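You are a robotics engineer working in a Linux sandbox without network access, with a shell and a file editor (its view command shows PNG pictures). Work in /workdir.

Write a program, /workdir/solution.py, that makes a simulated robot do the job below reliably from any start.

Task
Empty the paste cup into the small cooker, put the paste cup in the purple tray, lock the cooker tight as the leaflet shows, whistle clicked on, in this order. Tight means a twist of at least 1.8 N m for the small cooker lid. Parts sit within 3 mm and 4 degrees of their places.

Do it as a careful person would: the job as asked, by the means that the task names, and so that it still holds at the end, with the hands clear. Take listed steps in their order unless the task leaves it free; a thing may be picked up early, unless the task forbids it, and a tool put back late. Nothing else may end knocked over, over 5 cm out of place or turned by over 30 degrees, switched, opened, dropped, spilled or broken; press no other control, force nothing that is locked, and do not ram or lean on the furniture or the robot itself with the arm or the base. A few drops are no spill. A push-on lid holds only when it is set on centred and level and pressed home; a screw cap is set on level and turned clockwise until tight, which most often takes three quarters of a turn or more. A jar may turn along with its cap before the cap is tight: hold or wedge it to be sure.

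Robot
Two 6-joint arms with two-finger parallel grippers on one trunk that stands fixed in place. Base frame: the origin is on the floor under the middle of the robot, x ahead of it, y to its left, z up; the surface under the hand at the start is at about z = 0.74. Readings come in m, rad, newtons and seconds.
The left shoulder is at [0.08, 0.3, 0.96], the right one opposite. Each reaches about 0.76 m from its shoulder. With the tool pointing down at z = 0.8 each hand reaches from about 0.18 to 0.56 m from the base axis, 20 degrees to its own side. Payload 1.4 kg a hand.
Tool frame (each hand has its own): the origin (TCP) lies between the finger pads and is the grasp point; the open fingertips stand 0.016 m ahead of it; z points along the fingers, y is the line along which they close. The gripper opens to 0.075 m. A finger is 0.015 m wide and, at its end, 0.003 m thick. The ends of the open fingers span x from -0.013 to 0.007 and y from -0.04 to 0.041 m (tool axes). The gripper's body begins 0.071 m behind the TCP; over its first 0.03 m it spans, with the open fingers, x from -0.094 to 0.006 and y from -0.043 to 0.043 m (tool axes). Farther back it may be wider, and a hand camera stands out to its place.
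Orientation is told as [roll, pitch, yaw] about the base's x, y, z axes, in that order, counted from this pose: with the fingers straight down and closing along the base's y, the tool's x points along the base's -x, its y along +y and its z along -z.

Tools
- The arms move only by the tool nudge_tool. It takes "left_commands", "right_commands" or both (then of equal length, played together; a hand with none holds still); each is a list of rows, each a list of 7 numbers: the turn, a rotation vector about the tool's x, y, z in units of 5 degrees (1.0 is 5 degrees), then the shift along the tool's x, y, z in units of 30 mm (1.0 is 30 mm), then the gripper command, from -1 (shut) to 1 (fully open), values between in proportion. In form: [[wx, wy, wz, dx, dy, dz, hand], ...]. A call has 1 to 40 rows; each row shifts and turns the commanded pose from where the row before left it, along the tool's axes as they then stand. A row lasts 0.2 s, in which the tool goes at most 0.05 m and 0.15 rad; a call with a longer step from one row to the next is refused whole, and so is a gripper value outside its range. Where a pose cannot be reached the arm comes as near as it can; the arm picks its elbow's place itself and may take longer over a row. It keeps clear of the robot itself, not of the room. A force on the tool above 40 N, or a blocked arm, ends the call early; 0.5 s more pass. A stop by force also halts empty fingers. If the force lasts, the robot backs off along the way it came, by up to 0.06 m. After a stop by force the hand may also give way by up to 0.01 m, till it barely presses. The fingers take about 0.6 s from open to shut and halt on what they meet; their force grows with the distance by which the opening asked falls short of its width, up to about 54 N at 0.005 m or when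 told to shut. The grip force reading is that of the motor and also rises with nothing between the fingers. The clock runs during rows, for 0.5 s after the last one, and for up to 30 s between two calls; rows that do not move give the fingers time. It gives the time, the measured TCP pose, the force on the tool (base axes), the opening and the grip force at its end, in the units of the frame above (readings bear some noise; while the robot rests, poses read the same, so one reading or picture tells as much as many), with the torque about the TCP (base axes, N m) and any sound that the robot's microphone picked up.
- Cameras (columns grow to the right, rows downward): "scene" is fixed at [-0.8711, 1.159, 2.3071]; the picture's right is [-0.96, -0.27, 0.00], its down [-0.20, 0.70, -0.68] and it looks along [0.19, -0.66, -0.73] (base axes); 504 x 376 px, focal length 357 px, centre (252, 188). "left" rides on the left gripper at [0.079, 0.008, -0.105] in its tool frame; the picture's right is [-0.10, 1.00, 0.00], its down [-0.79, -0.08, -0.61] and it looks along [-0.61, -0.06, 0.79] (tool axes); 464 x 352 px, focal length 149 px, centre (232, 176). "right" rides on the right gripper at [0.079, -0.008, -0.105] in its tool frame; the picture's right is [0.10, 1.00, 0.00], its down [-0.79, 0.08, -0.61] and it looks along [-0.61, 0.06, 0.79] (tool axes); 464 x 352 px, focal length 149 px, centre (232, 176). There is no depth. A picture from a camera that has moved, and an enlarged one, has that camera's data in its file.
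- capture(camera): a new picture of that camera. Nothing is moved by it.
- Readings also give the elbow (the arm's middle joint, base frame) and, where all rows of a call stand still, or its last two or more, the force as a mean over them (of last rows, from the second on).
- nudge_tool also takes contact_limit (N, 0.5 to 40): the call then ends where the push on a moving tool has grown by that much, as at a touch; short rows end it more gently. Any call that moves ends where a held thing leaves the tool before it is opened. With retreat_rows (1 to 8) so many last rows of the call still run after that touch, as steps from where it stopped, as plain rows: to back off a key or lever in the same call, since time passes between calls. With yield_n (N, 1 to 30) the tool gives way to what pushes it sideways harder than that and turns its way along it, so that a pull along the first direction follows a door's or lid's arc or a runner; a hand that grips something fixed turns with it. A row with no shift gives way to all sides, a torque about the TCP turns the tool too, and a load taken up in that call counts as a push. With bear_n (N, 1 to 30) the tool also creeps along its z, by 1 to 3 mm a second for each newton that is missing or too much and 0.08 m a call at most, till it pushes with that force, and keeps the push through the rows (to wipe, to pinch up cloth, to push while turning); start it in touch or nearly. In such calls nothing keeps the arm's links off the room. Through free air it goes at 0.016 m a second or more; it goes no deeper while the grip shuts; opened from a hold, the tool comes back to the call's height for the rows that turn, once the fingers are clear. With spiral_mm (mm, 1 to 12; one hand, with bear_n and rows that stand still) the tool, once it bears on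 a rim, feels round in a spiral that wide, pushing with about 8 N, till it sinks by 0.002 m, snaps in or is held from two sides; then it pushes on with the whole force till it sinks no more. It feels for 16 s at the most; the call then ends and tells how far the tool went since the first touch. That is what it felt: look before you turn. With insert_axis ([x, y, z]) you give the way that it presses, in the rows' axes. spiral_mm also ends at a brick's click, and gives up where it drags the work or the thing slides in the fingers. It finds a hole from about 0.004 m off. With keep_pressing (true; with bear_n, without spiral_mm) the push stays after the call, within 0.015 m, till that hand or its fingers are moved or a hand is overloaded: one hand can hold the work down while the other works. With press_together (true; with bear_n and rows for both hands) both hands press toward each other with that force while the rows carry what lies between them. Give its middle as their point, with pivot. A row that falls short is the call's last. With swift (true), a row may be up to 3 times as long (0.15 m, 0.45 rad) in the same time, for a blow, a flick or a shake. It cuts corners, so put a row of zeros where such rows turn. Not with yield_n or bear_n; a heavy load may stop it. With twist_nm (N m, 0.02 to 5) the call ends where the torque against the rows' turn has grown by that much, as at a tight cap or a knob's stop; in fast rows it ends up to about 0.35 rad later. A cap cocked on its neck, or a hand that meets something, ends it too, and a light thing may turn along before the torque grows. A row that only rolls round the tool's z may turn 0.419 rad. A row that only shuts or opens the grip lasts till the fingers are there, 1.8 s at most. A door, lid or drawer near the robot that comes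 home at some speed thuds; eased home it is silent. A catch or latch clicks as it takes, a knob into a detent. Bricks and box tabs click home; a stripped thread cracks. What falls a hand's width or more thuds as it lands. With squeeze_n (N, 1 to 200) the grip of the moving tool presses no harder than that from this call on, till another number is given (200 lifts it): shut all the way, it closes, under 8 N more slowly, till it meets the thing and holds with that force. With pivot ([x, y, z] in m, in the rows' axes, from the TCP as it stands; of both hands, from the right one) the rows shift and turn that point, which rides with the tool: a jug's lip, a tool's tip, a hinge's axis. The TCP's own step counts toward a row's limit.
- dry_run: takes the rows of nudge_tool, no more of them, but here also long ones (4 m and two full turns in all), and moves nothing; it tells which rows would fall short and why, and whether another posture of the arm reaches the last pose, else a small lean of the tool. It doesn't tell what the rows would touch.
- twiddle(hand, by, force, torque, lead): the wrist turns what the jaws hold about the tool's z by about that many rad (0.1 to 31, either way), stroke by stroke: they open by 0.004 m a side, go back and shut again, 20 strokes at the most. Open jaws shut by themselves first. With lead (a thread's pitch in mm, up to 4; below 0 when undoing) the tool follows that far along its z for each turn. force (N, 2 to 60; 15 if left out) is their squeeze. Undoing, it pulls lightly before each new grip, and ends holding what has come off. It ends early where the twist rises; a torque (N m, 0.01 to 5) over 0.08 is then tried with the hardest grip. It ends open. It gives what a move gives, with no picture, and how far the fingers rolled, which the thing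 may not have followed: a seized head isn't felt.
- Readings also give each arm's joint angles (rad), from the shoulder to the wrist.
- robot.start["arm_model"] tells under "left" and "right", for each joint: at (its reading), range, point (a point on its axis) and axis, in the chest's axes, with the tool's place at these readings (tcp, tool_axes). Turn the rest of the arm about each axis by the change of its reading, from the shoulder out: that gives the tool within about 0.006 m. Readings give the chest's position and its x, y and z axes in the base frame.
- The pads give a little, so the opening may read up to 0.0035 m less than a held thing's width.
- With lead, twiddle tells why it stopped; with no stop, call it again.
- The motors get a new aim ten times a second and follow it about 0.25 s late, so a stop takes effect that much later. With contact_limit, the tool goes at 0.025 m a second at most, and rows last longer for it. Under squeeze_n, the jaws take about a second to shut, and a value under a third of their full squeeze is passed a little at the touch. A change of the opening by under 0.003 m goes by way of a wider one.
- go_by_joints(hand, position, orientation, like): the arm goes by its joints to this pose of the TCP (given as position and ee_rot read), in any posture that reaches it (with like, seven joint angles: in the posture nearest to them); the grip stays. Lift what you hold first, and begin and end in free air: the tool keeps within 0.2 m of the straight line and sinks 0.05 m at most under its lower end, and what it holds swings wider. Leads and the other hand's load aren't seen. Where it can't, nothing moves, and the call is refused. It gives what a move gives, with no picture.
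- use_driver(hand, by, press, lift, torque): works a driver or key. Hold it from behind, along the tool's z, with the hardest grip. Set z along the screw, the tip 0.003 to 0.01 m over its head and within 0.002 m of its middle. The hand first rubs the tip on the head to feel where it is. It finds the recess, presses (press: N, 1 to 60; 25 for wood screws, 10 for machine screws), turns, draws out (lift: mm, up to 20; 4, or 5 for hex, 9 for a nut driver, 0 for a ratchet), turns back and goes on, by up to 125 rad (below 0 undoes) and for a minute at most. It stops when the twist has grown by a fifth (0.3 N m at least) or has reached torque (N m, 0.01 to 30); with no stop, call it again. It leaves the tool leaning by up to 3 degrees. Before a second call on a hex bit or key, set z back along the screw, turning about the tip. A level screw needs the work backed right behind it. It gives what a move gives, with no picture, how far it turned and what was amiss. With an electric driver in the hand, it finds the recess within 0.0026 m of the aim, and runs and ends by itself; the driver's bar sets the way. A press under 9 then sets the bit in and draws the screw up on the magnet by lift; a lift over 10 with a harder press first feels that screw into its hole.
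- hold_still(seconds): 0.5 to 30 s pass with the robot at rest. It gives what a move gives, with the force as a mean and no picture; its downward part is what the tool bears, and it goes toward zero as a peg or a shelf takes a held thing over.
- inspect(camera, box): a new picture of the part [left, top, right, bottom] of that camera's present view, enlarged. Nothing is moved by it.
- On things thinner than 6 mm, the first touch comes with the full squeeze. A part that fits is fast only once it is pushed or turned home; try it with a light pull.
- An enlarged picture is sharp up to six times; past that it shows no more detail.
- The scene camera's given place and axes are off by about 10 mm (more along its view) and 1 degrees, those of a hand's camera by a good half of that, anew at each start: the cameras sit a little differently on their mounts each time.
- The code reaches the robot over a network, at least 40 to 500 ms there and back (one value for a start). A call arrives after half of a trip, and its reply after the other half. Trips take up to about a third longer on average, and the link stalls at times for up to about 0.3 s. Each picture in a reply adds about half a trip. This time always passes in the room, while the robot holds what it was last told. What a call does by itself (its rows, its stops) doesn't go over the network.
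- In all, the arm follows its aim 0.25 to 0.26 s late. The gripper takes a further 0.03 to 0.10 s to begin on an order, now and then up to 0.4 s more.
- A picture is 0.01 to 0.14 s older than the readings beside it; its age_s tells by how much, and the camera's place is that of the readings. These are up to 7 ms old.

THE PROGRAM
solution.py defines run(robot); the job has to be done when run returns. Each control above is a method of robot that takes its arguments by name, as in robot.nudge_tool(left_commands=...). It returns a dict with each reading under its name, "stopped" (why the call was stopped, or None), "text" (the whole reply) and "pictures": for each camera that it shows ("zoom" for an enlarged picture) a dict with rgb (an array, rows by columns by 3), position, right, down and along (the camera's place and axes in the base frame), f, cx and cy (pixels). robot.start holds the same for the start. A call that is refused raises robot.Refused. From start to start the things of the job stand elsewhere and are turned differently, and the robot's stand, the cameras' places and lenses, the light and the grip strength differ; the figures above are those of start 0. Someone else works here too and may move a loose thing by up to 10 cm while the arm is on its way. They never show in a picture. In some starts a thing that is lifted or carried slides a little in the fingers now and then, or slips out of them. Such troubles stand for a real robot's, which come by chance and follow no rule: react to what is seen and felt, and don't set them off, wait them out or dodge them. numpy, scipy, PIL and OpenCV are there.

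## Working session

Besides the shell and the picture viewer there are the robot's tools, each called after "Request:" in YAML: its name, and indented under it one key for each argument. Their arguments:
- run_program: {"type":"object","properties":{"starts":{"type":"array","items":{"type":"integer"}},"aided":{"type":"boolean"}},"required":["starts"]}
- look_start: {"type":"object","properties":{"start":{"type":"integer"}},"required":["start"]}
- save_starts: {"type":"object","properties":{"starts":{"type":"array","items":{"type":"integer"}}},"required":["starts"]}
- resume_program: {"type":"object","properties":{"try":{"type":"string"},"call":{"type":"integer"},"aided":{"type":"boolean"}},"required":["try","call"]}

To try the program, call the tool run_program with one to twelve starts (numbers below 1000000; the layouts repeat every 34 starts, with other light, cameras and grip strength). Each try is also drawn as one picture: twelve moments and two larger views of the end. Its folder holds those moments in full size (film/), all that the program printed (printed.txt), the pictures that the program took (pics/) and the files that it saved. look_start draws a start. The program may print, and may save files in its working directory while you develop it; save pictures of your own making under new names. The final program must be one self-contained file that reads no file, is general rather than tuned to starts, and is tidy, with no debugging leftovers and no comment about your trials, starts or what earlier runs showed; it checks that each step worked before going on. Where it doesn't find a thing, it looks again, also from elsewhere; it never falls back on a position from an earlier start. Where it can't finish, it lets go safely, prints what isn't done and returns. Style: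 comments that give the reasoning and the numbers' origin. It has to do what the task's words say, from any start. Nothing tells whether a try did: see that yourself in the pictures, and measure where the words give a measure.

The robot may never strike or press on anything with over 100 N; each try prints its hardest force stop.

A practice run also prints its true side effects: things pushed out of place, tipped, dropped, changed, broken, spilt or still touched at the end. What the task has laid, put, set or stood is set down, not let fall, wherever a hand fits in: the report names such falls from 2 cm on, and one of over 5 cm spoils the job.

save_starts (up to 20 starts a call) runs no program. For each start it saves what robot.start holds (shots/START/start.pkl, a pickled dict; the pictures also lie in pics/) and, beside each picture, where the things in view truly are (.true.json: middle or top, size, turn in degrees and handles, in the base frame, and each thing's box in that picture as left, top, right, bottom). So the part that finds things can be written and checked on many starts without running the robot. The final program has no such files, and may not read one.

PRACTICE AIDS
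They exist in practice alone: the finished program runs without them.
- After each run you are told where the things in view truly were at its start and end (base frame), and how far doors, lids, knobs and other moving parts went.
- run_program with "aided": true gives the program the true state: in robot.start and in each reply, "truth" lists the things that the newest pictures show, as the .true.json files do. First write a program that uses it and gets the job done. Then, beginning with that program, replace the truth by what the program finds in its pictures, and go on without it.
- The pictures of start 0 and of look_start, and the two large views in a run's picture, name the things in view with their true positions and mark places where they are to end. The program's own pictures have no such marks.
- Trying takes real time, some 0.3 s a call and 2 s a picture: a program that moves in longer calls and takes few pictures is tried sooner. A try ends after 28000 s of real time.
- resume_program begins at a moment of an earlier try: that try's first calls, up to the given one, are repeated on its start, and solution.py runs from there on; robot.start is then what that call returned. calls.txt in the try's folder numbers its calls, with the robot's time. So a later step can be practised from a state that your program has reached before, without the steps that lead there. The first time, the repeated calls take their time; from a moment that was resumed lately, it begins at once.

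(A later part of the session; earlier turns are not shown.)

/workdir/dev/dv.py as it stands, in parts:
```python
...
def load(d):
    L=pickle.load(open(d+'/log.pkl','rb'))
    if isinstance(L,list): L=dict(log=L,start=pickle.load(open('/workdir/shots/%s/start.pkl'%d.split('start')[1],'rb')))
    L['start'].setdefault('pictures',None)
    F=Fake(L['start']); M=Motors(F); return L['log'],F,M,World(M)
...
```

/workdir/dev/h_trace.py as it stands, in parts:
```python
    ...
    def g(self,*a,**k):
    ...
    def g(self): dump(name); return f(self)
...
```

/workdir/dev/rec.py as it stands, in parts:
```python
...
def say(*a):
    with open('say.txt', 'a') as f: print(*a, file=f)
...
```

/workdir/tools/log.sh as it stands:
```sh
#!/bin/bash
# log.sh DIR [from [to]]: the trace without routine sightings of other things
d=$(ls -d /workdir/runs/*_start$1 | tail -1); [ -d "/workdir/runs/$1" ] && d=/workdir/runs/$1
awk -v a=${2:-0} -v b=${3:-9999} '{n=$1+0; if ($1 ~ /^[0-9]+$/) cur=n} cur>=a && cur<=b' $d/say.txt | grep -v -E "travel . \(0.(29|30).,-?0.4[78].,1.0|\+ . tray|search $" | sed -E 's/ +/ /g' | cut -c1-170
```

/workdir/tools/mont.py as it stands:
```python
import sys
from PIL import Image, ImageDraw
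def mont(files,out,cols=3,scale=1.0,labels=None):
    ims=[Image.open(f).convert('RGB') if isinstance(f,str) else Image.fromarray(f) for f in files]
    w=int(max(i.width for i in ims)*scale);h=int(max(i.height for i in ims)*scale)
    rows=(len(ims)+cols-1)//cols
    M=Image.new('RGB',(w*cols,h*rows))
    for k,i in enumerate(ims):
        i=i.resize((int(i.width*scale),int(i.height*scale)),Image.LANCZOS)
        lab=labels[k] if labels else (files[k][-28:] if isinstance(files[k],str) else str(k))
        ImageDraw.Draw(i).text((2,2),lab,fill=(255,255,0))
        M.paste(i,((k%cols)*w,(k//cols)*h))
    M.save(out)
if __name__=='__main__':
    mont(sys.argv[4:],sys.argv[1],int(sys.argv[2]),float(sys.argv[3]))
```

```bash
cd /workdir; for d in runs/030_*; do echo == $d; grep -E "TROUBLE|seat_gasket|set_lid|tighten|click_whistle|SQUEEZED|snap|real" $d/say.txt | sed -E 's/ +/ /g' | cut -c1-100 | grep -v "lean\|TEXT" | tr '\n' '|' ; echo; done
```

```text
== runs/030_start0
 41 115.7 seat_gasket| 63 160.2 set_lid| 87 205.5 tighten|106 241.9 SQUEEZED (-2.0,-3.4) twist 2.86|111 253.0 click_whistle|real 877 s, 141 calls, 41 pictures {'inspect': 59, 'nudge_tool': 731, 'capture': 32} cpu 44|
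== runs/030_start1
 62 176.2 seat_gasket| 69 193.5 TROUBLE the arm was stopped: stopped in row 10 (left hand): the held thing left the tool; | 75 208.8 seat_gasket| 98 254.1 set_lid|139 358.6 tighten|163 406.9 TROUBLE the arm was stopped: stopped in row 6 (left hand): the arm was blocked (hand on so|164 408.5 SQUEEZED (-0.0,-1.1) twist 3.15|169 422.2 click_whistle|real 1286 s, 204 calls, 60 pictures {'inspect': 93, 'nudge_tool': 1053, 'capture': 57} cpu 69|
== runs/030_start14
 37 101.7 seat_gasket| 65 147.4 TROUBLE the gasket does not lie in its seat| 69 159.1 seat_gasket| 89 192.9 set_lid|126 279.4 TROUBLE the lid could not be lined up|131 295.9 set_lid|140 314.5 TROUBLE the lid could not be lined up|145 331.2 set_lid|159 360.2 tighten|179 396.1 SQUEEZED (0.2,-1.0) twist 2.76|184 405.9 click_whistle|real 1168 s, 221 calls, 68 pictures {'inspect': 103, 'nudge_tool': 935, 'capture': 50} cpu 68|
== runs/030_start22
 39 102.0 seat_gasket| 57 160.0 TROUBLE no free way was found| 57 160.0 TROUBLE no free way was found| 61 191.3 seat_gasket| 91 246.2 set_lid|140 346.2 tighten|156 378.0 SQUEEZED (-2.1,-2.6) twist 2.87|161 388.3 click_whistle|real 1280 s, 193 calls, 54 pictures {'inspect': 81, 'nudge_tool': 1044, 'capture': 44} cpu 96|
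== runs/030_start3
 59 153.8 seat_gasket| 70 171.6 TROUBLE the gasket is not in the hand| 76 185.1 seat_gasket| 97 224.6 set_lid|138 320.2 tighten|156 356.0 SQUEEZED (-1.7,-1.7) twist 2.93|161 366.5 click_whistle|real 1382 s, 217 calls, 61 pictures {'inspect': 91, 'nudge_tool': 1151, 'capture': 57} cpu 74|
== runs/030_start5
 39 104.9 seat_gasket| 74 160.1 set_lid| 95 201.6 tighten|113 240.9 SQUEEZED (-0.8,-1.1) twist 2.76|118 251.3 click_whistle|128 273.9 TROUBLE the arm was stopped: stopped in row 11 (left hand): the held thing left the tool; |149 312.2 click_whistle|193 391.3 TROUBLE the whistle could not be lined up|196 406.4 TROUBLE the arm was stopped: stopped in row 34 (left hand): the held thing left the tool; |221 449.2 click_whistle|225 457.9 TROUBLE the whistle is not where it was|real 1206 s, 225 calls, 77 pictures {'inspect': 90, 'nudge_tool': 948, 'capture': 80} cpu 75|
== runs/030_start6
 42 107.4 seat_gasket| 51 130.9 TROUBLE the arm was stopped: stopped in row 11 (left hand): the held thing left the tool; | 56 140.2 seat_gasket| 82 182.2 set_lid| 86 193.4 TROUBLE the lid is not where it was| 90 203.9 set_lid|133 305.5 tighten|150 341.0 SQUEEZED (-0.7,-1.1) twist 2.77|156 357.0 click_whistle|real 1117 s, 188 calls, 57 pictures {'inspect': 77, 'nudge_tool': 912, 'capture': 46} cpu 68|
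== runs/030_start9
 39 108.2 seat_gasket| 64 165.5 TROUBLE the gasket is not where it was| 67 174.8 seat_gasket| 92 215.7 set_lid| 99 230.2 TROUBLE the lid is not in the hand|100 231.1 TROUBLE the arm was stopped: stopped in row 1 (right hand): the held thing left the tool; |104 240.8 set_lid|127 284.1 tighten|144 316.4 SQUEEZED (-2.3,-6.1) twist 2.67|150 332.4 click_whistle|real 1310 s, 205 calls, 62 pictures {'inspect': 92, 'nudge_tool': 1083, 'capture': 51} cpu 72|
```

```bash
cd /workdir; cat > tools/around.sh <<'E'
#!/bin/bash
# around.sh RUN before after filter: the trace around each trouble
d=/workdir/runs/$1
for n in $(grep TROUBLE $d/say.txt | awk '{print $1}' | uniq | sed -n "${5:-1,9}p"); do echo "--- $1 @$n"; /workdir/tools/log.sh $1 $((n-$2)) $((n+$3)) 2>/dev/null | grep -v -E "${4:-XXXX}|joints allow|TEXT stopped" | cut -c1-150; done
E
chmod +x tools/around.sh; tools/around.sh 030_start5 5 0 "\+ . (cup|pot|gasket)|MISS . (cup|pot)"
```

```text
--- 030_start5 @128
123 261.4 straight l to(0.585,0.285,0.764) miss(-0.8,0.0,-1.3) rot(0.4,0.3,-0.2)
123 261.4 settled (-0.6,-0.0,-0.5)
124 262.8 jaws l 0 -> 25.8
125 265.4 straight l to(0.584,0.285,0.823) miss(-1.1,0.2,-5.5) rot(0.1,0.4,0.0)
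125 265.4 carry whistle 
126 265.4 + l whistle s0.5 at(0.5815,0.2863,0.7987) l2.1 err(0.5,3.3,-0.3) 0.86/0.69 !1
 TEXT heard: thud
128 273.9 TROUBLE the arm was stopped: stopped in row 11 (left hand): the held thing left the tool; the commanded pose is now the measured one
128 273.9 recover 
--- 030_start5 @193
188 388.1 + r lid s0.8 at(0.5195,-0.1359,0.8382)y175.6 l0.5 err(2.1,0.5,1.2)y-0.4 0.91/0.70 0.89/0.52 !7
188 388.1 MISS r whistle s0.0 at(0.5211,-0.1369,0.8970) l1.7 err(1.1,-0.9,4.0) 
189 388.1 + l lid s0.4 at(0.5196,-0.1362,0.8382)y175.8 l0.4 err(2.2,0.2,1.2)y-0.2 0.70/0.53 !6
189 388.1 + l whistle s0.5 at(0.5195,-0.1349,0.8930) l1.4 err(-0.5,1.1,-0.0) 0.63/0.14 !2
190 390.3 adjust(0.00,0.00,0.00,-0.43,-0.40,0.00) whistle rel(0.7,0.7,53.7) l1.6
191 391.3 adjust(0.00,-0.61,0.00,-0.10,-0.43,0.00) whistle rel(-0.5,-1.3,54.2) l1.4
191 391.3 settled (-0.7,-1.0,-0.9)
192 391.3 + r lid s0.8 at(0.5192,-0.1364,0.8382)y175.5 l0.4 err(1.8,0.0,1.2)y-0.5 0.91/0.69 0.98/0.53 !2
192 391.3 MISS r whistle s0.0 at(0.5189,-0.1376,0.8923) l1.4 err(-0.1,1.4,0.3) 
193 391.3 + l lid s0.4 at(0.5192,-0.1362,0.8382)y175.8 l0.4 err(1.9,0.2,1.2)y-0.2 0.71/0.53 !2
193 391.3 MISS l whistle s0.5 at(0.5186,-0.1377,0.8922) l1.4 err(-0.4,1.3,0.2) 0.61/0.11 !3
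193 391.3 TROUBLE the whistle could not be lined up
193 391.3 recover 
--- 030_start5 @196
191 391.3 adjust(0.00,-0.61,0.00,-0.10,-0.43,0.00) whistle rel(-0.5,-1.3,54.2) l1.4
191 391.3 settled (-0.7,-1.0,-0.9)
192 391.3 + r lid s0.8 at(0.5192,-0.1364,0.8382)y175.5 l0.4 err(1.8,0.0,1.2)y-0.5 0.91/0.69 0.98/0.53 !2
192 391.3 MISS r whistle s0.0 at(0.5189,-0.1376,0.8923) l1.4 err(-0.1,1.4,0.3) 
193 391.3 + l lid s0.4 at(0.5192,-0.1362,0.8382)y175.8 l0.4 err(1.9,0.2,1.2)y-0.2 0.71/0.53 !2
193 391.3 MISS l whistle s0.5 at(0.5186,-0.1377,0.8922) l1.4 err(-0.4,1.3,0.2) 0.61/0.11 !3
193 391.3 TROUBLE the whistle could not be lined up
193 391.3 recover 
194 395.0 straight l to(0.519,-0.139,0.974) miss(-1.6,0.8,0.9) rot(-0.0,-0.5,-0.0)
 TEXT heard: thud
196 406.4 TROUBLE the arm was stopped: stopped in row 34 (left hand): the held thing left the tool; the commanded pose is now the measured one
196 406.4 recover 
--- 030_start5 @225
220 449.2 travel l (0.504,0.449,0.993) t32 miss(-0.2,0.7,-1.7,0.7,-0.1,-0.0)
221 449.2 + l whistle s0.9 at(0.6106,0.4569,0.7400) l0.0 err(-8.4,6.9,5.0) 0.75/0.44 !0
221 449.2 click_whistle
221 449.2 pick left whistle 
222 454.8 travel l (0.609,0.454,0.873) t39 miss(-0.2,-0.5,-0.2,1.1,-0.2,-0.1)
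223 454.8 + l whistle s0.9 at(0.6100,0.4571,0.7400) l0.1 err(-9.0,7.1,5.0) 0.55/0.43 !3
224 457.9 straight l to(0.610,0.457,0.801) miss(1.4,-1.7,4.7) rot(0.2,-0.5,0.2)
225 457.9 MISS l whistle s0.9 at(0.6100,0.4571,0.7400) l0.1 err(-9.0,7.1,5.0) 0.33/0.41 !4
225 457.9 TROUBLE the whistle is not where it was
ABORTED
real 1206 s, 225 calls, 77 pictures {'inspect': 90, 'nudge_tool': 948, 'capture': 80} cpu 75
```

```bash
cd /workdir; F="\+ . (cup|pot|whistle|lid)|MISS . (cup|pot|whistle|lid)"; tools/around.sh 030_start1 6 6 "$F" 1; tools/around.sh 030_start3 9 6 "$F" 1; tools/around.sh 030_start6 7 5 "$F" 1;  tools/around.sh 030_start9 7 5 "\+ . (cup|pot|whistle|gasket)" 2
```

```text
--- 030_start1 @69
 63 181.6 travel l (0.453,0.321,0.880) t37 miss(0.4,-0.2,0.1,0.1,-0.7,0.4)
 64 181.6 + l gasket s0.8 at(0.4707,0.2452,0.7538) l0.1 err(1.7,1.2,-0.2) 1.00/0.71 !1
 65 186.3 straight l to(0.454,0.320,0.790) miss(-0.9,-0.2,-0.7) rot(0.1,-0.1,0.1)
 66 186.3 + l gasket s0.9 at(0.4711,0.2452,0.7538) l0.1 err(2.1,1.2,-0.2) 0.96/0.82 !2
 67 189.1 straight l to(0.454,0.320,0.770) miss(-1.7,-0.5,-0.2) rot(0.1,0.3,0.2)
 67 189.1 settled (-0.4,-0.1,-0.2)
 68 190.8 jaws l 0 -> 6.2
 69 193.5 TROUBLE the arm was stopped: stopped in row 10 (left hand): the held thing left the tool; the commanded pose is now the measured one
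 69 193.5 recover 
 72 204.5 travel r (0.324,-0.304,1.077) t19 miss(-0.9,-1.2,1.8,-0.3,0.4,-1.1)
 74 208.8 travel l (0.330,0.299,1.079) t20 miss(-0.3,-0.1,0.3,-0.3,0.3,-0.3)
 75 208.8 + l gasket s1.0 at(0.4778,0.2490,0.7536) l0.3 err(1.8,1.0,-0.4) 0.98/0.60 !0
 75 208.8 seat_gasket
 75 208.8 pick left gasket 
--- 030_start3 @70
 61 159.8 travel r (0.446,0.209,0.876) t44 miss(-0.0,-0.3,0.6,0.8,-0.4,-0.1)
 62 159.8 + r gasket s0.7 at(0.5086,0.1672,0.7543) l0.2 err(1.6,2.2,0.3) 0.96/0.68 !1
 63 163.7 straight r to(0.448,0.213,0.790) miss(1.9,1.4,3.3) rot(0.6,-0.5,0.2)
 64 163.7 + r gasket s0.9 at(0.5084,0.1670,0.7545) l0.2 err(1.4,2.0,0.5) 0.97/0.87 !3
 65 166.1 straight r to(0.447,0.213,0.770) miss(0.8,0.0,1.9) rot(0.4,-0.2,-0.1)
 66 167.1 adjust(0.00,0.00,0.00,0.70,0.24,0.00)
 67 168.1 adjust(0.00,0.00,0.00,-1.74,-0.00,0.00)
 68 169.1 adjust(0.00,0.00,0.00,-0.84,0.00,0.00)
 69 170.2 adjust(0.00,-0.46,0.00,0.95,-0.00,0.00)
 69 170.2 settled (0.3,-0.2,-2.3)
 70 171.6 jaws r 0 -> 19.2
 70 171.6 TROUBLE the gasket is not in the hand
 70 171.6 recover 
 71 173.0 jaws r 39 -> 39.3
 72 175.4 straight r to(0.448,0.214,0.826) miss(-1.0,-2.0,-9.4) rot(0.1,0.9,-0.1)
 75 185.1 travel r (0.329,-0.300,1.082) t20 miss(-0.1,-0.6,0.1,-0.1,0.5,-0.9)
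 76 185.1 + r gasket s1.0 at(0.5081,0.1663,0.7542) l0.2 err(1.1,1.3,0.2) 0.89/0.58 !5
 76 185.1 seat_gasket
 76 185.1 pick right gasket 
--- 030_start6 @51
 44 118.6 travel l (0.377,0.285,0.885) t38 miss(0.1,-0.5,-0.3,0.2,-0.1,-0.2)
 45 118.6 + l gasket s0.7 at(0.4049,0.3550,0.7548) l0.1 err(-0.1,1.0,0.8) 0.99/0.70 !7
 46 123.6 straight l to(0.375,0.285,0.791) miss(-2.4,-0.3,-4.3) rot(0.3,0.3,0.3)
 47 123.6 + l gasket s0.9 at(0.4042,0.3551,0.7548) l0.1 err(-0.8,1.1,0.8) 1.00/0.76 !6
 48 125.8 straight l to(0.374,0.285,0.771) miss(-2.6,0.7,-2.2) rot(-0.3,0.6,-0.5)
 49 126.8 adjust(0.00,0.00,0.00,-1.03,-0.43,0.00)
 49 126.8 settled (0.2,0.5,-0.8)
 50 128.2 jaws l 0 -> 6.4
 51 130.9 TROUBLE the arm was stopped: stopped in row 11 (left hand): the held thing left the tool; the commanded pose is now the measured one
 51 130.9 recover 
 53 136.4 travel r (0.334,-0.302,1.079) t19 miss(-0.5,0.8,-0.5,-0.2,0.4,-0.7)
 55 140.2 travel l (0.329,0.300,1.079) t20 miss(-0.1,-0.4,0.6,-0.2,0.2,-0.5)
 56 140.2 + l gasket s1.0 at(0.4157,0.3511,0.7544) l0.4 err(-1.3,2.1,0.4) 0.82/0.61 !0
 56 140.2 seat_gasket
 56 140.2 pick left gasket 
--- 030_start9 @99
 92 215.7 SEATED True gasket (-0.7,1.7) up 0.5 tilt 0.2 yaw -170.3
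 92 215.7 set_lid
 92 215.7 pick right lid 
 93 220.1 travel r (0.476,-0.448,0.883) t19 miss(-0.0,-0.3,-0.0,0.1,-0.3,0.2)
 94 220.1 + r lid s0.7 at(0.5808,-0.4473,0.7398)y179.5 l0.1 err(3.3,0.7,-0.2)y-0.5 0.95/0.89 0.86/0.66 !2
 95 223.5 straight r to(0.476,-0.446,0.820) miss(2.7,-1.6,0.5) rot(0.3,-0.6,0.1)
 96 223.5 + r lid s0.6 at(0.5807,-0.4472,0.7398)y180.0 l0.1 err(3.2,0.8,-0.2)y-0.0 0.83/0.84 0.97/0.51 !7
 97 226.2 straight r to(0.476,-0.447,0.771) miss(0.2,-1.0,0.5) rot(0.3,-0.4,0.0)
 97 226.2 settled (0.1,-0.5,0.2)
 98 227.6 jaws r 0 -> 38.6
 99 230.2 straight r to(0.476,-0.448,0.831) miss(14.2,-4.4,14.0) rot(1.1,-3.4,-0.4)
 99 230.2 TROUBLE the lid is not in the hand
 99 230.2 recover 
100 231.1 TROUBLE the arm was stopped: stopped in row 1 (right hand): the held thing left the tool; the commanded pose is now the measured one
100 231.1 recover 
103 240.8 travel r (0.326,-0.302,1.079) t19 miss(-1.2,-0.3,0.4,0.5,1.3,-0.8)
104 240.8 + r lid s0.9 at(0.5836,-0.4470,0.7400)y179.4 l0.1 err(5.1,3.1,-0.0)y0.4 0.87/0.76 0.73/0.99 !1
104 240.8 set_lid
104 240.8 pick right lid 
```

```bash
cd /workdir; python3 - <<'E'
import pickle,numpy as np,glob
for d in sorted(glob.glob('runs/030_*')):
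    L=pickle.load(open(d+'/log.pkl','rb')); out=[]
    for a in ('left','right'):
        seq=[]
        for n,r in L['moves']:
            if r[a+'_grip_force']>5 and r[a+'_width']>0.002: seq.append((n,r[a+'_width']*1e3,r[a+'_grip_force']))
            elif seq:
                out.append((seq[0][0],'%s%d-%d w%s f%.0f%s'%(a[0],seq[0][0],seq[-1][0],'/'.join('%.1f'%s[1] for s in (seq[:3]+seq[-1:])),seq[-1][2],' LOST' if r[a+'_width']<0.002 or r['stopped'] else ''))); seq=[]
    print(d[5:],'\n   '+'\n   '.join(o for _,o in sorted(out)))
E
```

```text
030_start0 
   r13-35 w53.5/53.5/53.5/53.2 f53
   r48-59 w6.8/6.7/6.7/6.7 f54
   r69-84 w38.8/38.8/38.8/38.8 f54
   r118-135 w26.9/26.9/26.9/26.9 f54
030_start1 
   r15-37 w52.1/52.1/52.1/51.5 f56
   l48-57 w52.2/52.2/51.7/51.7 f53
   l68-68 w6.2/6.2 f57 LOST
   l81-94 w6.7/6.7/6.7/6.7 f57
   r104-112 w38.5/38.5/38.0/38.0 f55
   r124-136 w38.1/38.1/38.2/38.2 f57
   l178-197 w25.7/25.7/25.3/25.3 f57
030_start14 
   l11-32 w52.8/52.8/52.8/52.7 f55
   l43-61 w6.5/6.5/6.5/6.5 f57
   r75-85 w6.5/6.5/6.5/6.5 f58
   r96-104 w38.5/38.5/38.5/38.5 f57
   r117-156 w37.9/37.9/37.9/37.7 f57
   l190-215 w25.5/25.5/25.5/25.5 f57
030_start22 
   r11-33 w52.1/52.1/52.1/51.5 f52
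   l45-55 w6.5/6.5/6.5/6.5 f54
   r71-87 w5.9/5.9/5.9/5.9 f54
   r97-105 w38.2/38.2/38.2/38.2 f54
   r116-137 w39.0/39.0/39.0/39.0 f54
   r169-187 w26.2/26.2/26.2/26.2 f54
030_start3 
   r11-33 w53.3/53.1/53.1/53.3 f51
   l45-54 w52.4/52.4/52.4/52.4 f53
   r70-70 w19.2/19.2 f53
   r82-93 w6.7/6.6/6.6/6.6 f53
   r103-111 w38.4/38.4/38.0/38.0 f53
   r121-135 w38.8/38.8/38.8/38.8 f53
   l171-180 w25.6/25.6/25.6/25.6 f53
   r192-210 w26.6/26.6/26.6/26.6 f53
030_start5 
   r11-33 w52.8/52.8/52.2/51.1 f48
   r47-70 w6.2/6.1/6.1/6.1 f58
   r80-92 w38.4/38.4/38.3/38.4 f57
   l124-127 w25.8/25.8/25.8/25.8 f58 LOST
   l158-167 w25.7/25.7/25.7/25.7 f58
   l179-195 w25.5/25.5/25.7/25.7 f58 LOST
030_start6 
   l16-37 w53.5/53.5/53.5/53.3 f50
   l50-50 w6.4/6.4 f51 LOST
   l62-78 w5.9/5.9/5.9/5.9 f51
   r96-104 w37.9/37.9/37.9/37.9 f51
   r117-130 w38.9/38.9/38.9/38.5 f50
   l163-182 w26.6/26.6/26.6/26.5 f51
030_start9 
   r11-33 w53.3/53.3/53.3/53.1 f56
   l46-55 w6.2/6.2/6.2/6.2 f60
   r73-88 w6.4/6.4/6.4/6.4 f59
   r98-98 w38.6/38.6 f59 LOST
   r110-124 w39.0/39.0/39.0/38.6 f58
   l156-165 w26.7/26.7/26.7/26.7 f59
   r181-199 w26.8/26.8/26.8/26.8 f59
```

```bash
cd /workdir; tools/log.sh 030_start9 111 146 2>/dev/null | grep -v -E "\+ . (cup|whistle)|MISS . (cup|whistle)|joints allow" | cut -c1-150; python3 - <<'E'
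import pickle
L=pickle.load(open('/workdir/runs/030_start9/log.pkl','rb'))
for e in L['log']:
    if 110<e['n']<152: print(e['n'],[(k[-6:],e['truth'][k]['yaw'],e['truth'][k]['centre']) for k in ('small cooker','small cooker lid') if k in e['fresh']])
E
```

```text
111 255.5 straight r to(0.480,-0.448,0.831) miss(-0.6,3.9,-5.6) rot(-0.1,0.4,-0.4)
111 255.5 carry lid 
112 260.4 travel r (0.461,-0.191,0.922) t20 miss(-0.3,-0.1,-0.4,-0.6,1.1,0.0)
113 265.6 travel l (0.482,-0.019,1.005) t44 miss(-0.4,1.2,-2.3,1.0,0.2,-0.1)
114 265.6 + l pot s0.5 at(0.5578,-0.1832,0.7401)y149.7 l0.2 err(2.1,1.8,0.1)y-0.3 0.59/0.57 1.00/1.06 !3
114 265.6 + l gasket s0.5 at(0.5581,-0.1828,0.8458) l0.4 err(1.1,4.2,0.8) 0.94/0.71 !7
114 265.6 SEATED True gasket (0.1,-0.2) up 0.8 tilt 0.2 yaw -170.3
114 265.6 lower lid goal:pot left
115 265.6 + l lid s0.8 at(0.5604,-0.1812,0.8899)y-174.0 l1.1 err(2.2,2.3,1.9)y-0.0 0.78/0.42 0.98/0.50 !2
116 269.0 straight r to(0.459,-0.193,0.887) miss(2.2,0.2,4.6) rot(0.2,-0.8,0.2)
117 270.0 adjust(0.00,0.00,0.00,0.30,0.24,0.00) lid rel(3.2,0.3,120.7) l1.6 y36.4
117 270.0 settled (-0.3,-0.9,0.4)
118 270.0 + l pot s0.5 at(0.5580,-0.1832,0.7401)y149.8 l0.2 err(2.2,1.8,0.1)y-0.2 0.70/0.28 1.00/1.01 !1
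118 270.0 + l lid s0.8 at(0.5623,-0.1825,0.8555)y-173.7 l0.1 err(2.1,0.9,0.5)y0.3 0.94/0.67 1.00/0.60 !1
119 271.9 adjust(0.00,0.00,0.00,0.47,0.14,0.00) lid rel(1.4,-0.0,112.9) l0.6 y36.5
119 271.9 settled (-0.3,-0.7,-0.8)
120 271.9 + l pot s0.4 at(0.5580,-0.1834,0.7401)y149.7 l0.2 err(2.3,1.6,0.1)y-0.3 0.82/0.24 1.00/1.00 !0
120 271.9 + l lid s0.8 at(0.5595,-0.1832,0.8536)y-173.8 l0.6 err(1.3,1.3,0.6)y0.2 0.93/0.69 0.98/0.58 !2
121 274.8 sink 19.5 lid rel(-1.5,-0.8,99.8) l2.2 y36.4 F(-1.3,-0.7,-3.2) lead(0.0,1.9,0.0,0.1,-0.0,-0.1) 
122 276.4 lean -1.0 lid rel(-1.5,-0.8,97.2) l2.3 y36.3 F(-0.8,-0.1,0.5) 
123 276.4 + l lid s0.8 at(0.5575,-0.1842,0.8389)y-174.0 l1.7 err(0.3,1.2,1.9)y0.0 0.97/0.69 1.00/0.60 !5
123 276.4 + l pot s0.3 at(0.5580,-0.1835,0.7401)y149.6 l0.2 err(1.2,0.5,0.1)y-0.4 0.63/0.24 1.00/0.95 !2
123 276.4 SEATED True lid (-0.0,1.0) up 1.6 tilt 1.4 yaw 36.4
124 280.3 release lid pot
125 281.7 jaws r 70 -> 69.6
126 284.1 straight r to(0.450,-0.178,0.954) miss(-4.9,-1.9,0.7) rot(0.4,0.9,-0.2)
127 284.1 + l lid s0.9 at(0.5583,-0.1842,0.8379)y176.2 l0.1 err(1.0,1.2,-0.1)y0.2 0.96/0.71 1.00/0.83 !0
127 284.1 + l pot s0.8 at(0.5580,-0.1842,0.7398)y149.7 l0.1 err(1.3,-0.2,-0.2)y-0.3 0.58/0.24 1.00/1.02 !1
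127 284.1 tighten
128 287.3 travel l (0.416,-0.033,0.864) t57 miss(0.2,-0.1,1.3,0.8,0.2,0.1)
129 290.8 travel r (0.357,-0.229,0.906) t57 miss(-0.3,0.4,-0.3,0.5,-0.6,-0.3)
130 293.4 settled (-0.2,0.2,0.8)
131 294.4 adjust(0.00,0.00,0.00,-0.85,0.76,0.00)
132 295.4 adjust(0.00,0.00,0.00,-0.44,0.72,0.00)
132 295.4 settled (0.6,0.4,-0.2)
134 299.2 push 2.1N l tip(194,-16,75) tw-0.67 F(3,2,-2) r tip(176,87,116) tw0.52 F(0,-2,2)
135 301.0 push 2.3N l tip(194,-16,75) tw-0.88 F(4,3,-1) r tip(182,76,118) tw0.31 F(1,-1,-0)
136 302.9 push 2.6N l tip(194,-16,75) tw-0.60 F(3,2,-2) r tip(187,65,118) tw0.72 F(-3,-3,1)
137 304.7 push 2.8N l tip(194,-16,75) tw-0.75 F(3,2,-1) r tip(190,53,118) tw0.77 F(-3,-3,2)
138 306.5 push 3.1N l tip(194,-16,76) tw-1.01 F(3,4,-0) r tip(193,41,117) tw1.22 F(-4,-5,2)
139 308.1 push 3.3N l tip(194,-16,75) tw-1.10 F(5,3,-1) r tip(195,30,117) tw1.31 F(-4,-5,3)
140 309.7 push 3.6N l tip(194,-16,75) tw-0.98 F(4,3,-1) r tip(196,20,117) tw1.77 F(-5,-7,2)
141 311.4 push 3.9N l tip(194,-16,75) tw-1.03 F(4,4,-1) r tip(197,10,117) tw1.83 F(-6,-7,3)
142 313.0 push 4.2N l tip(195,-16,75) tw-1.44 F(5,5,-3) r tip(197,2,117) tw2.13 F(-7,-8,4)
143 314.8 push 5.0N l tip(195,-19,75) tw-1.87 F(2,10,-2) r tip(198,-4,117) tw2.71 F(-9,-11,4)
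144 316.4 push 6.6N l tip(195,-22,76) tw-2.67 F(7,11,-1) r tip(198,-7,117) tw3.13 F(-11,-12,6)
144 316.4 SQUEEZED (-2.3,-6.1) twist 2.67
146 321.0 straight l to(0.424,-0.040,0.898) miss(-0.7,1.7,-1.7) rot(0.6,-0.1,-0.5)
114 [('cooker', 150.0, [0.509, -0.158, 0.794]), ('er lid', -174.0, [0.496, -0.19, 0.916])]
115 [('cooker', 150.0, [0.509, -0.158, 0.794]), ('er lid', -174.0, [0.496, -0.19, 0.916])]
118 [('cooker', 150.0, [0.509, -0.158, 0.794]), ('er lid', -174.0, [0.498, -0.19, 0.881])]
120 [('cooker', 150.0, [0.509, -0.158, 0.794]), ('er lid', -174.0, [0.496, -0.191, 0.88])]
123 [('cooker', 150.0, [0.51, -0.157, 0.794]), ('er lid', -174.0, [0.495, -0.192, 0.867])]
127 [('cooker', 150.0, [0.51, -0.157, 0.794]), ('er lid', 176.0, [0.495, -0.181, 0.863])]
150 [('cooker', 146.0, [0.509, -0.157, 0.794]), ('er lid', 143.0, [0.504, -0.149, 0.862])]
```

```bash
cd /workdir; tools/log.sh 030_start14 56 66 2>/dev/null | grep -v -E "\+ . (cup|whistle|lid)|MISS . (cup|whistle)|joints allow" | cut -c1-150;  tools/log.sh 030_start14 83 159 2>/dev/null | grep -E "SEATED|TROUBLE|MISS . (lid|pot)|sink|lean|lower" | cut -c1-150
```

```text
 56 137.7 + r pot s0.8 at(0.4400,0.0475,0.7390)y-18.0 l0.4 err(-0.7,1.8,-1.0)y0.0 0.93/0.86 1.00/0.90 !1
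 56 137.7 + r gasket s0.9 at(0.4443,0.0478,0.8564) l1.5 err(0.3,1.8,2.4) 0.97/0.81 !2
 57 137.7 + l pot s0.4 at(0.4398,0.0477,0.7391)y-18.2 l0.2 err(-0.8,2.0,-0.9)y-0.2 0.81/0.60 !6
 57 137.7 + l gasket s0.7 at(0.4442,0.0481,0.8559) l1.2 err(0.2,2.1,1.9) 0.89/1.01 !1
 58 140.3 adjust(0.00,0.00,0.00,0.19,-0.57,0.00) gasket rel(1.5,-0.5,116.3) l1.0
 58 140.3 settled (-1.0,0.2,-0.6)
 59 140.3 + r pot s0.7 at(0.4401,0.0475,0.7391)y-18.2 l0.3 err(-0.5,1.8,-0.9)y-0.2 0.90/0.84 0.98/0.90 !1
 59 140.3 + r gasket s0.9 at(0.4416,0.0471,0.8555) l1.3 err(0.6,2.1,2.5) 0.96/0.78 !0
 60 140.3 + l pot s0.4 at(0.4400,0.0476,0.7392)y-18.4 l0.3 err(-0.7,1.9,-0.8)y-0.4 0.80/0.61 !2
 60 140.3 + l gasket s0.7 at(0.4415,0.0473,0.8552) l1.0 err(0.5,2.3,2.2) 0.91/0.99 !1
 61 143.6 sink 12.1 gasket rel(-1.0,0.3,106.1) l1.1 F(-1.0,0.3,1.2) lead(-0.0,1.5,0.0,0.0,0.1,-0.0) 
 61 143.6 SEATED True gasket (-1.4,-0.4) up -1.4 tilt 0.8 yaw -19.6
 61 143.6 release gasket pot
 62 145.0 jaws l 13 -> 12.3
 63 147.4 straight l to(0.466,0.118,0.940) miss(0.1,-0.0,-0.8) rot(-0.0,0.1,-0.0)
 64 147.4 + r gasket s1.0 at(0.4380,0.0453,0.8463) l1.0 err(0.0,2.3,1.3) 0.93/0.83 !2
 64 147.4 + r pot s0.7 at(0.4399,0.0480,0.7392)y-18.6 l0.3 err(-0.8,2.3,-0.8)y-0.6 0.88/0.87 0.98/0.90 !2
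 65 147.4 + l gasket s0.9 at(0.4383,0.0451,0.8465) l1.2 err(0.3,2.1,1.5) 0.95/0.85 !5
 65 147.4 + l pot s0.4 at(0.4400,0.0475,0.7392)y-18.1 l0.3 err(-0.6,1.8,-0.8)y-0.1 1.00/1.21 1.00/0.44 !7
 65 147.4 SEATED False gasket (-1.2,-3.8) up 2.6 tilt 1.0 yaw -19.6
 65 147.4 TROUBLE the gasket does not lie in its seat
 65 147.4 recover 
 85 189.1 sink 19.0 gasket rel(-0.5,-0.3,107.1) l0.5 F(-1.5,-1.0,1.0) lead(0.0,1.6,0.0,0.0,-0.0,-0.0) 
 85 189.1 SEATED True gasket (-0.9,-0.6) up -0.4 tilt 0.2 yaw -20.1
 89 192.9 SEATED True gasket (-1.6,-0.6) up 0.4 tilt 0.3 yaw -20.1
100 224.8 lower lid goal: left
103 229.9 sink 17.9 z0.7422 F(-1.4,0.3,0.9) lead(-0.0,2.3,-0.1,0.2,-0.0,-0.1) 
104 231.5 lean -0.3 z0.7412 F(-0.3,-1.0,3.7) 
122 274.8 SEATED True gasket (-1.8,0.8) up 0.3 tilt 0.4 yaw -20.1
122 274.8 lower lid goal:pot left
126 279.4 MISS l pot s0.1 at(0.4397,0.0480,0.7392)y-18.3 l0.2 err(-0.9,2.3,-0.8)y-0.3 
126 279.4 TROUBLE the lid could not be lined up
134 308.3 SEATED True gasket (-1.7,-0.1) up 0.4 tilt 0.3 yaw -20.1
134 308.3 lower lid goal:pot left
140 314.5 MISS l pot s0.2 at(0.4404,0.0481,0.7392)y-18.4 l0.2 err(-0.2,2.4,-0.8)y-0.4 
140 314.5 TROUBLE the lid could not be lined up
148 343.5 SEATED True gasket (-2.1,0.1) up 0.4 tilt 0.3 yaw -20.1
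148 343.5 lower lid goal:pot left
153 351.2 sink 24.6 lid rel(-0.5,-0.2,97.3) l0.2 y36.0 F(-1.5,-1.8,-2.7) lead(0.0,2.1,-0.3,0.4,-0.0,-0.6) 
154 352.8 lean -1.0 lid rel(-0.7,-0.4,96.1) l0.3 y36.0 F(-1.4,-0.5,3.0) 
155 352.8 MISS l pot s0.1 at(0.4406,0.0484,0.7392)y-18.7 l0.2 err(-0.1,2.7,-0.8)y-0.7 
155 352.8 SEATED True lid (-0.0,-0.2) up 0.5 tilt 0.2 yaw 36.1
```

```bash
cd /workdir; for s in 0 1 3 5 6 9 14 22; do echo == $s; grep -E "SEATED . *.* gasket|sink .* gasket rel|jaws . 13" runs/030_start$s/say.txt | sed -E 's/ +/ /g' | cut -c1-78; done; python3 - <<'E'
import pickle,glob,numpy as np
for d in sorted(glob.glob('/workdir/runs/030_*')):
    L=pickle.load(open(d+'/log.pkl','rb')); o=[]
    for e in L['log']:
        T=e['truth']
        if 'gasket' in e['fresh'] and 'small cooker' in e['fresh']:
            p=T['small cooker']; a=np.radians(p['yaw']); c=np.array(p['centre'][:2])-0.054*np.array([np.cos(a),np.sin(a)]); g=T['gasket']; dd=np.array(g['centre'][:2])-c
            if np.hypot(*dd)<.01 and g['centre'][2]<.853:
                s='(%.0f,%.0f)z%.0f t%s'%(*dd*1e3,g['centre'][2]*1e3-740,g.get('tilt'))
                if not o or o[-1][1]!=s: o.append((e['n'],s))
    print(d[-8:],' '.join('%d:%s'%x for x in o))
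E
```

```text
== 0
 59 156.2 sink 15.5 gasket rel(-1.1,0.3,107.6) l0.8 F(-3.0,-0.4,1.8) lead(0.0,
 59 156.2 SEATED True gasket (1.2,0.4) up 0.1 tilt 0.7 yaw 160.1
 60 157.7 jaws r 13 -> 13.6
 63 160.2 SEATED True gasket (1.3,0.3) up 1.3 tilt 0.3 yaw 160.1
 73 184.5 SEATED True gasket (1.6,0.2) up 1.4 tilt 0.4 yaw 160.1
== 1
 94 249.8 sink 17.0 gasket rel(-1.4,0.7,107.2) l0.9 F(-1.7,1.0,-0.1) lead(-0.0
 94 249.8 SEATED True gasket (-1.2,0.5) up -0.3 tilt 0.9 yaw -60.8
 95 251.4 jaws l 13 -> 12.7
 98 254.1 SEATED True gasket (-1.8,-0.7) up 1.6 tilt 0.6 yaw -60.8
128 338.5 SEATED True gasket (-1.2,-1.0) up 1.7 tilt 0.6 yaw -60.8
== 3
 93 220.8 sink 17.2 gasket rel(-0.2,-0.2,107.1) l0.3 F(-1.5,-0.8,1.6) lead(0.0
 93 220.8 SEATED True gasket (0.1,0.5) up -0.4 tilt 0.3 yaw 179.9
 94 222.2 jaws r 13 -> 12.9
 97 224.6 SEATED True gasket (0.3,0.2) up 0.7 tilt 0.1 yaw 179.9
126 301.7 SEATED True gasket (1.0,-0.7) up 0.8 tilt 0.1 yaw 179.9
== 5
 70 156.3 sink 15.8 gasket rel(0.5,1.3,108.5) l0.5 F(-3.0,-2.0,2.7) lead(0.0,2
 70 156.3 SEATED True gasket (-0.5,-1.2) up 1.0 tilt 0.5 yaw 150.1
 71 157.7 jaws r 13 -> 13.0
 74 160.1 SEATED True gasket (0.2,-2.0) up 1.4 tilt 0.2 yaw 150.1
 84 184.1 SEATED True gasket (0.9,-2.2) up 1.3 tilt 0.2 yaw 150.1
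== 6
 78 178.4 sink 16.0 gasket rel(-1.2,0.9,107.5) l0.6 F(-0.4,-0.1,-0.4) lead(-0.
 78 178.4 SEATED True gasket (1.5,0.2) up 0.0 tilt 0.4 yaw 140.4
 79 179.8 jaws l 13 -> 13.0
 82 182.2 SEATED True gasket (1.0,1.4) up 0.6 tilt 0.2 yaw 140.4
122 288.4 SEATED True gasket (1.7,1.4) up 0.4 tilt 0.2 yaw 140.4
== 9
 88 211.9 sink 16.0 gasket rel(-1.1,-0.4,106.6) l0.2 F(-0.2,0.1,1.8) lead(0.0,
 88 211.9 SEATED True gasket (1.0,1.2) up -0.9 tilt 0.1 yaw -170.3
 89 213.2 jaws r 13 -> 13.1
 92 215.7 SEATED True gasket (-0.7,1.7) up 0.5 tilt 0.2 yaw -170.3
114 265.6 SEATED True gasket (0.1,-0.2) up 0.8 tilt 0.2 yaw -170.3
== 14
 61 143.6 sink 12.1 gasket rel(-1.0,0.3,106.1) l1.1 F(-1.0,0.3,1.2) lead(-0.0,
 61 143.6 SEATED True gasket (-1.4,-0.4) up -1.4 tilt 0.8 yaw -19.6
 62 145.0 jaws l 13 -> 12.3
 65 147.4 SEATED False gasket (-1.2,-3.8) up 2.6 tilt 1.0 yaw -19.6
 85 189.1 sink 19.0 gasket rel(-0.5,-0.3,107.1) l0.5 F(-1.5,-1.0,1.0) lead(0.0
 85 189.1 SEATED True gasket (-0.9,-0.6) up -0.4 tilt 0.2 yaw -20.1
 86 190.5 jaws r 13 -> 13.4
 89 192.9 SEATED True gasket (-1.6,-0.6) up 0.4 tilt 0.3 yaw -20.1
122 274.8 SEATED True gasket (-1.8,0.8) up 0.3 tilt 0.4 yaw -20.1
134 308.3 SEATED True gasket (-1.7,-0.1) up 0.4 tilt 0.3 yaw -20.1
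148 343.5 SEATED True gasket (-2.1,0.1) up 0.4 tilt 0.3 yaw -20.1
== 22
 87 242.4 sink 10.3 gasket rel(-0.4,-1.0,106.7) l1.2 F(-2.0,0.0,2.4) lead(0.0,
 87 242.4 SEATED True gasket (0.4,1.3) up -0.8 tilt 1.0 yaw 150.1
 88 243.7 jaws r 13 -> 13.0
 91 246.2 SEATED True gasket (-0.3,1.8) up 0.7 tilt 0.4 yaw 150.1
121 322.1 SEATED True gasket (0.5,0.8) up 0.6 tilt 0.3 yaw 150.1
0_start0 62:(0,0)z109 t1 83:(-1,-1)z108 t0 87:(-0,1)z108 t0 111:(-0,-0)z108 t0
0_start1 97:(-3,-1)z109 t1 135:(-2,-1)z108 t0
_start14 64:(-3,-3)z110 t1 88:(-2,1)z108 t0 155:(-3,0)z108 t0 159:(-3,-1)z108 t0
_start22 90:(1,-2)z108 t0 136:(0,-1)z108 t0 140:(0,-2)z108 t0 161:(0,-1)z108 t0 192:(1,-1)z108 t0
0_start3 96:(0,0)z108 t0 138:(1,0)z108 t0 161:(1,-0)z108 t0
0_start5 73:(1,1)z108 t0 91:(0,1)z108 t0
0_start6 81:(-1,-1)z108 t0 129:(0,-1)z108 t0 133:(-0,-1)z108 t0 156:(-1,-1)z108 t0
0_start9 91:(1,-2)z108 t0 123:(0,-2)z108 t0
```

```bash
cd /workdir; python3 tools/mont.py tmp/m.png 2 0.75 runs/030_start3/v064.jpg runs/030_start3/v076.jpg runs/030_start14/v064.jpg runs/030_start14/v126.jpg
```

```text
(no output)
```

View /workdir/tmp/m.png

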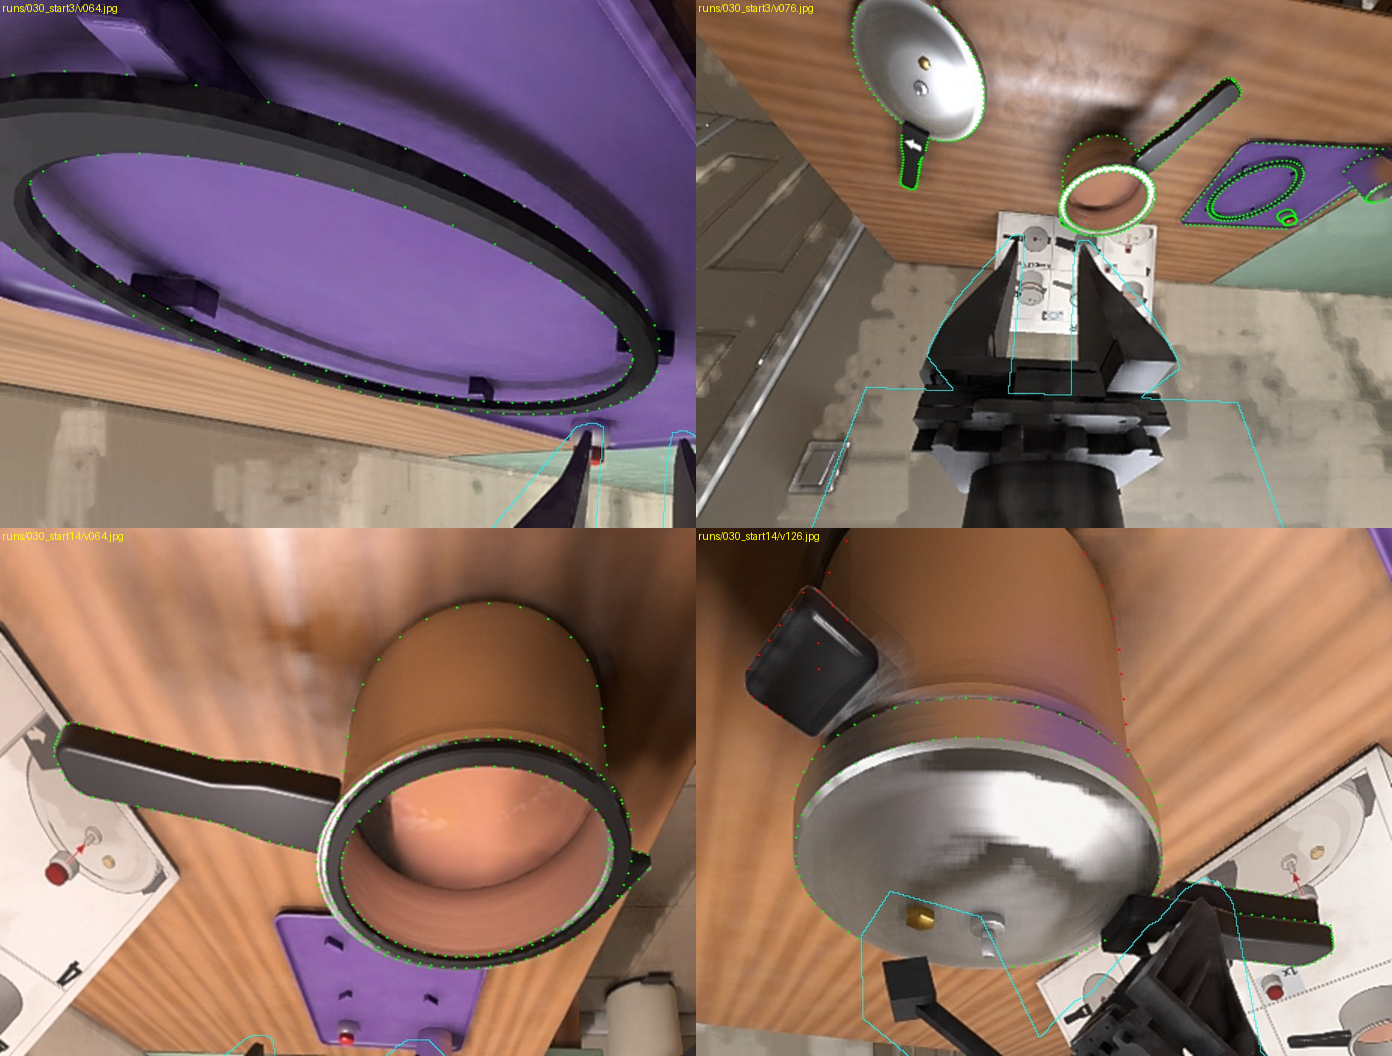

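```bash
cd /workdir; python3 tools/mont.py tmp/m.png 3 0.5 runs/030_start5/v189.jpg runs/030_start5/v193.jpg runs/030_start5/v223.jpg runs/030_start5/v225.jpg runs/030_start6/v084.jpg runs/030_start6/v086.jpg runs/030_start9/v062.jpg runs/030_start9/v064.jpg runs/030_start5/v149.jpg; tools/around.sh 030_start6 4 4 "\+ . (cup|pot|whistle|gasket)" 2;  tools/around.sh 030_start9 9 3 "\+ . (cup|pot|whistle|lid)" 1; tools/around.sh 030_start22 4 8 "\+ . (cup|pot|whistle|lid)" 1
```

```text
--- 030_start6 @86
 82 182.2 SEATED True gasket (1.0,1.4) up 0.6 tilt 0.2 yaw 140.4
 82 182.2 set_lid
 82 182.2 pick right lid 
 83 190.5 travel r (0.508,-0.491,0.884) t20 miss(0.6,1.5,-3.2,1.2,0.0,0.2)
 84 190.5 + r lid s0.5 at(0.3937,-0.4786,0.7397)y-7.3 l0.1 err(-0.4,-0.3,-0.3)y0.7 1.00/0.75 1.00/1.11 !4
 85 193.4 straight r to(0.498,-0.492,0.820) miss(-0.1,3.0,-2.8) rot(-0.4,0.6,-0.4)
 86 193.4 MISS r lid s0.5 at(0.3937,-0.4786,0.7397)y-7.3 l0.1 err(-20.4,39.4,-0.3)y5.7 0.21/0.23 0.18/0.05 !1
 86 193.4 TROUBLE the lid is not where it was
 86 193.4 recover 
 89 203.9 travel r (0.323,-0.301,1.072) t19 miss(-0.0,-1.3,2.9,-0.7,-0.1,-0.1)
 90 203.9 + r lid s0.9 at(0.4171,-0.5182,0.7400)y-12.5 l0.1 err(3.0,-0.2,-0.0)y0.5 0.86/0.84 0.89/1.00 !1
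 90 203.9 set_lid
 90 203.9 pick right lid 
--- 030_start9 @64
 55 147.3 lean -0.3 z0.7399 F(-1.0,0.5,3.5) 
 55 147.3 release gasket
 56 148.7 jaws l 30 -> 29.8
 57 151.1 straight l to(0.486,-0.051,0.837) miss(1.3,-0.9,0.5) rot(-0.1,-0.5,0.2)
 57 151.1 look_at gasket
 59 158.3 travel r (0.532,-0.009,0.888) t24 miss(0.1,1.4,-1.4,0.4,-0.1,-0.7)
 60 158.3 + r gasket s1.0 at(0.5494,-0.0073,0.7404) l0.0 err(0.4,1.7,0.4) 1.00/0.88 !1
 60 158.3 pick right gasket 
 61 161.8 travel r (0.502,0.052,0.862) t36 miss(-0.1,-0.4,1.3,0.3,0.2,-0.1)
 62 161.8 + r gasket s0.8 at(0.5492,-0.0074,0.7407) l0.1 err(0.2,1.6,0.7) 1.00/0.93 !2
 63 165.5 straight r to(0.507,0.056,0.777) miss(1.8,0.8,7.4) rot(-0.0,-0.8,0.1)
 64 165.5 MISS r gasket s1.0 at(0.5492,-0.0074,0.7407) l0.1 err(56.2,-0.4,0.7) 0.32/0.09 !1
 64 165.5 TROUBLE the gasket is not where it was
 64 165.5 recover 
 66 174.8 travel r (0.329,-0.300,1.082) t20 miss(0.3,-0.2,-0.4,0.3,-0.4,0.3)
 67 174.8 + r gasket s0.7 at(0.4939,-0.0044,0.7398) l0.5 err(0.9,2.6,-0.2) 1.00/0.62 !6
 67 174.8 seat_gasket
 67 174.8 pick right gasket 
--- 030_start22 @57
 53 152.6 straight l to(0.306,-0.250,0.769) miss(2.1,-1.3,3.2) rot(-0.0,-0.3,-0.3)
 54 154.6 sink 19.0 z0.7428 F(-1.3,1.8,2.7) lead(-0.0,1.9,0.0,0.1,0.0,-0.1) 
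 55 156.2 lean -0.3 z0.7426 F(0.1,1.5,3.7) 
 55 156.2 release gasket
 56 157.6 jaws l 30 -> 30.2
 57 160.0 straight l to(0.306,-0.248,0.839) miss(2.6,1.1,-5.4) rot(-0.2,0.1,-0.2)
 57 160.0 look_at gasket
 57 160.0 TROUBLE no free way was found
 57 160.0 recover 
 57 160.0 TROUBLE no free way was found
 57 160.0 recover 
 60 191.3 travel r (0.332,-0.300,1.084) t20 miss(-0.3,0.0,-0.9,0.1,0.6,-0.1)
 61 191.3 + r gasket s1.0 at(0.3748,-0.2107,0.7400) l0.1 err(-2.2,2.3,-0.0) 1.00/0.82 !1
 61 191.3 seat_gasket
 61 191.3 pick right gasket 
 62 196.3 travel r (0.330,-0.145,0.865) t37 miss(0.5,-0.8,0.6,0.7,-0.3,0.6)
 63 196.3 + r gasket s0.8 at(0.3752,-0.2099,0.7398) l0.2 err(-1.8,3.1,-0.2) 0.97/0.80 !7
 64 200.9 straight r to(0.336,-0.144,0.776) miss(-2.7,-2.2,-3.8) rot(-0.1,0.9,0.4)
 65 200.9 + r gasket s0.9 at(0.3758,-0.2102,0.7397) l0.2 err(-1.2,2.8,-0.3) 0.87/0.89 !4
```

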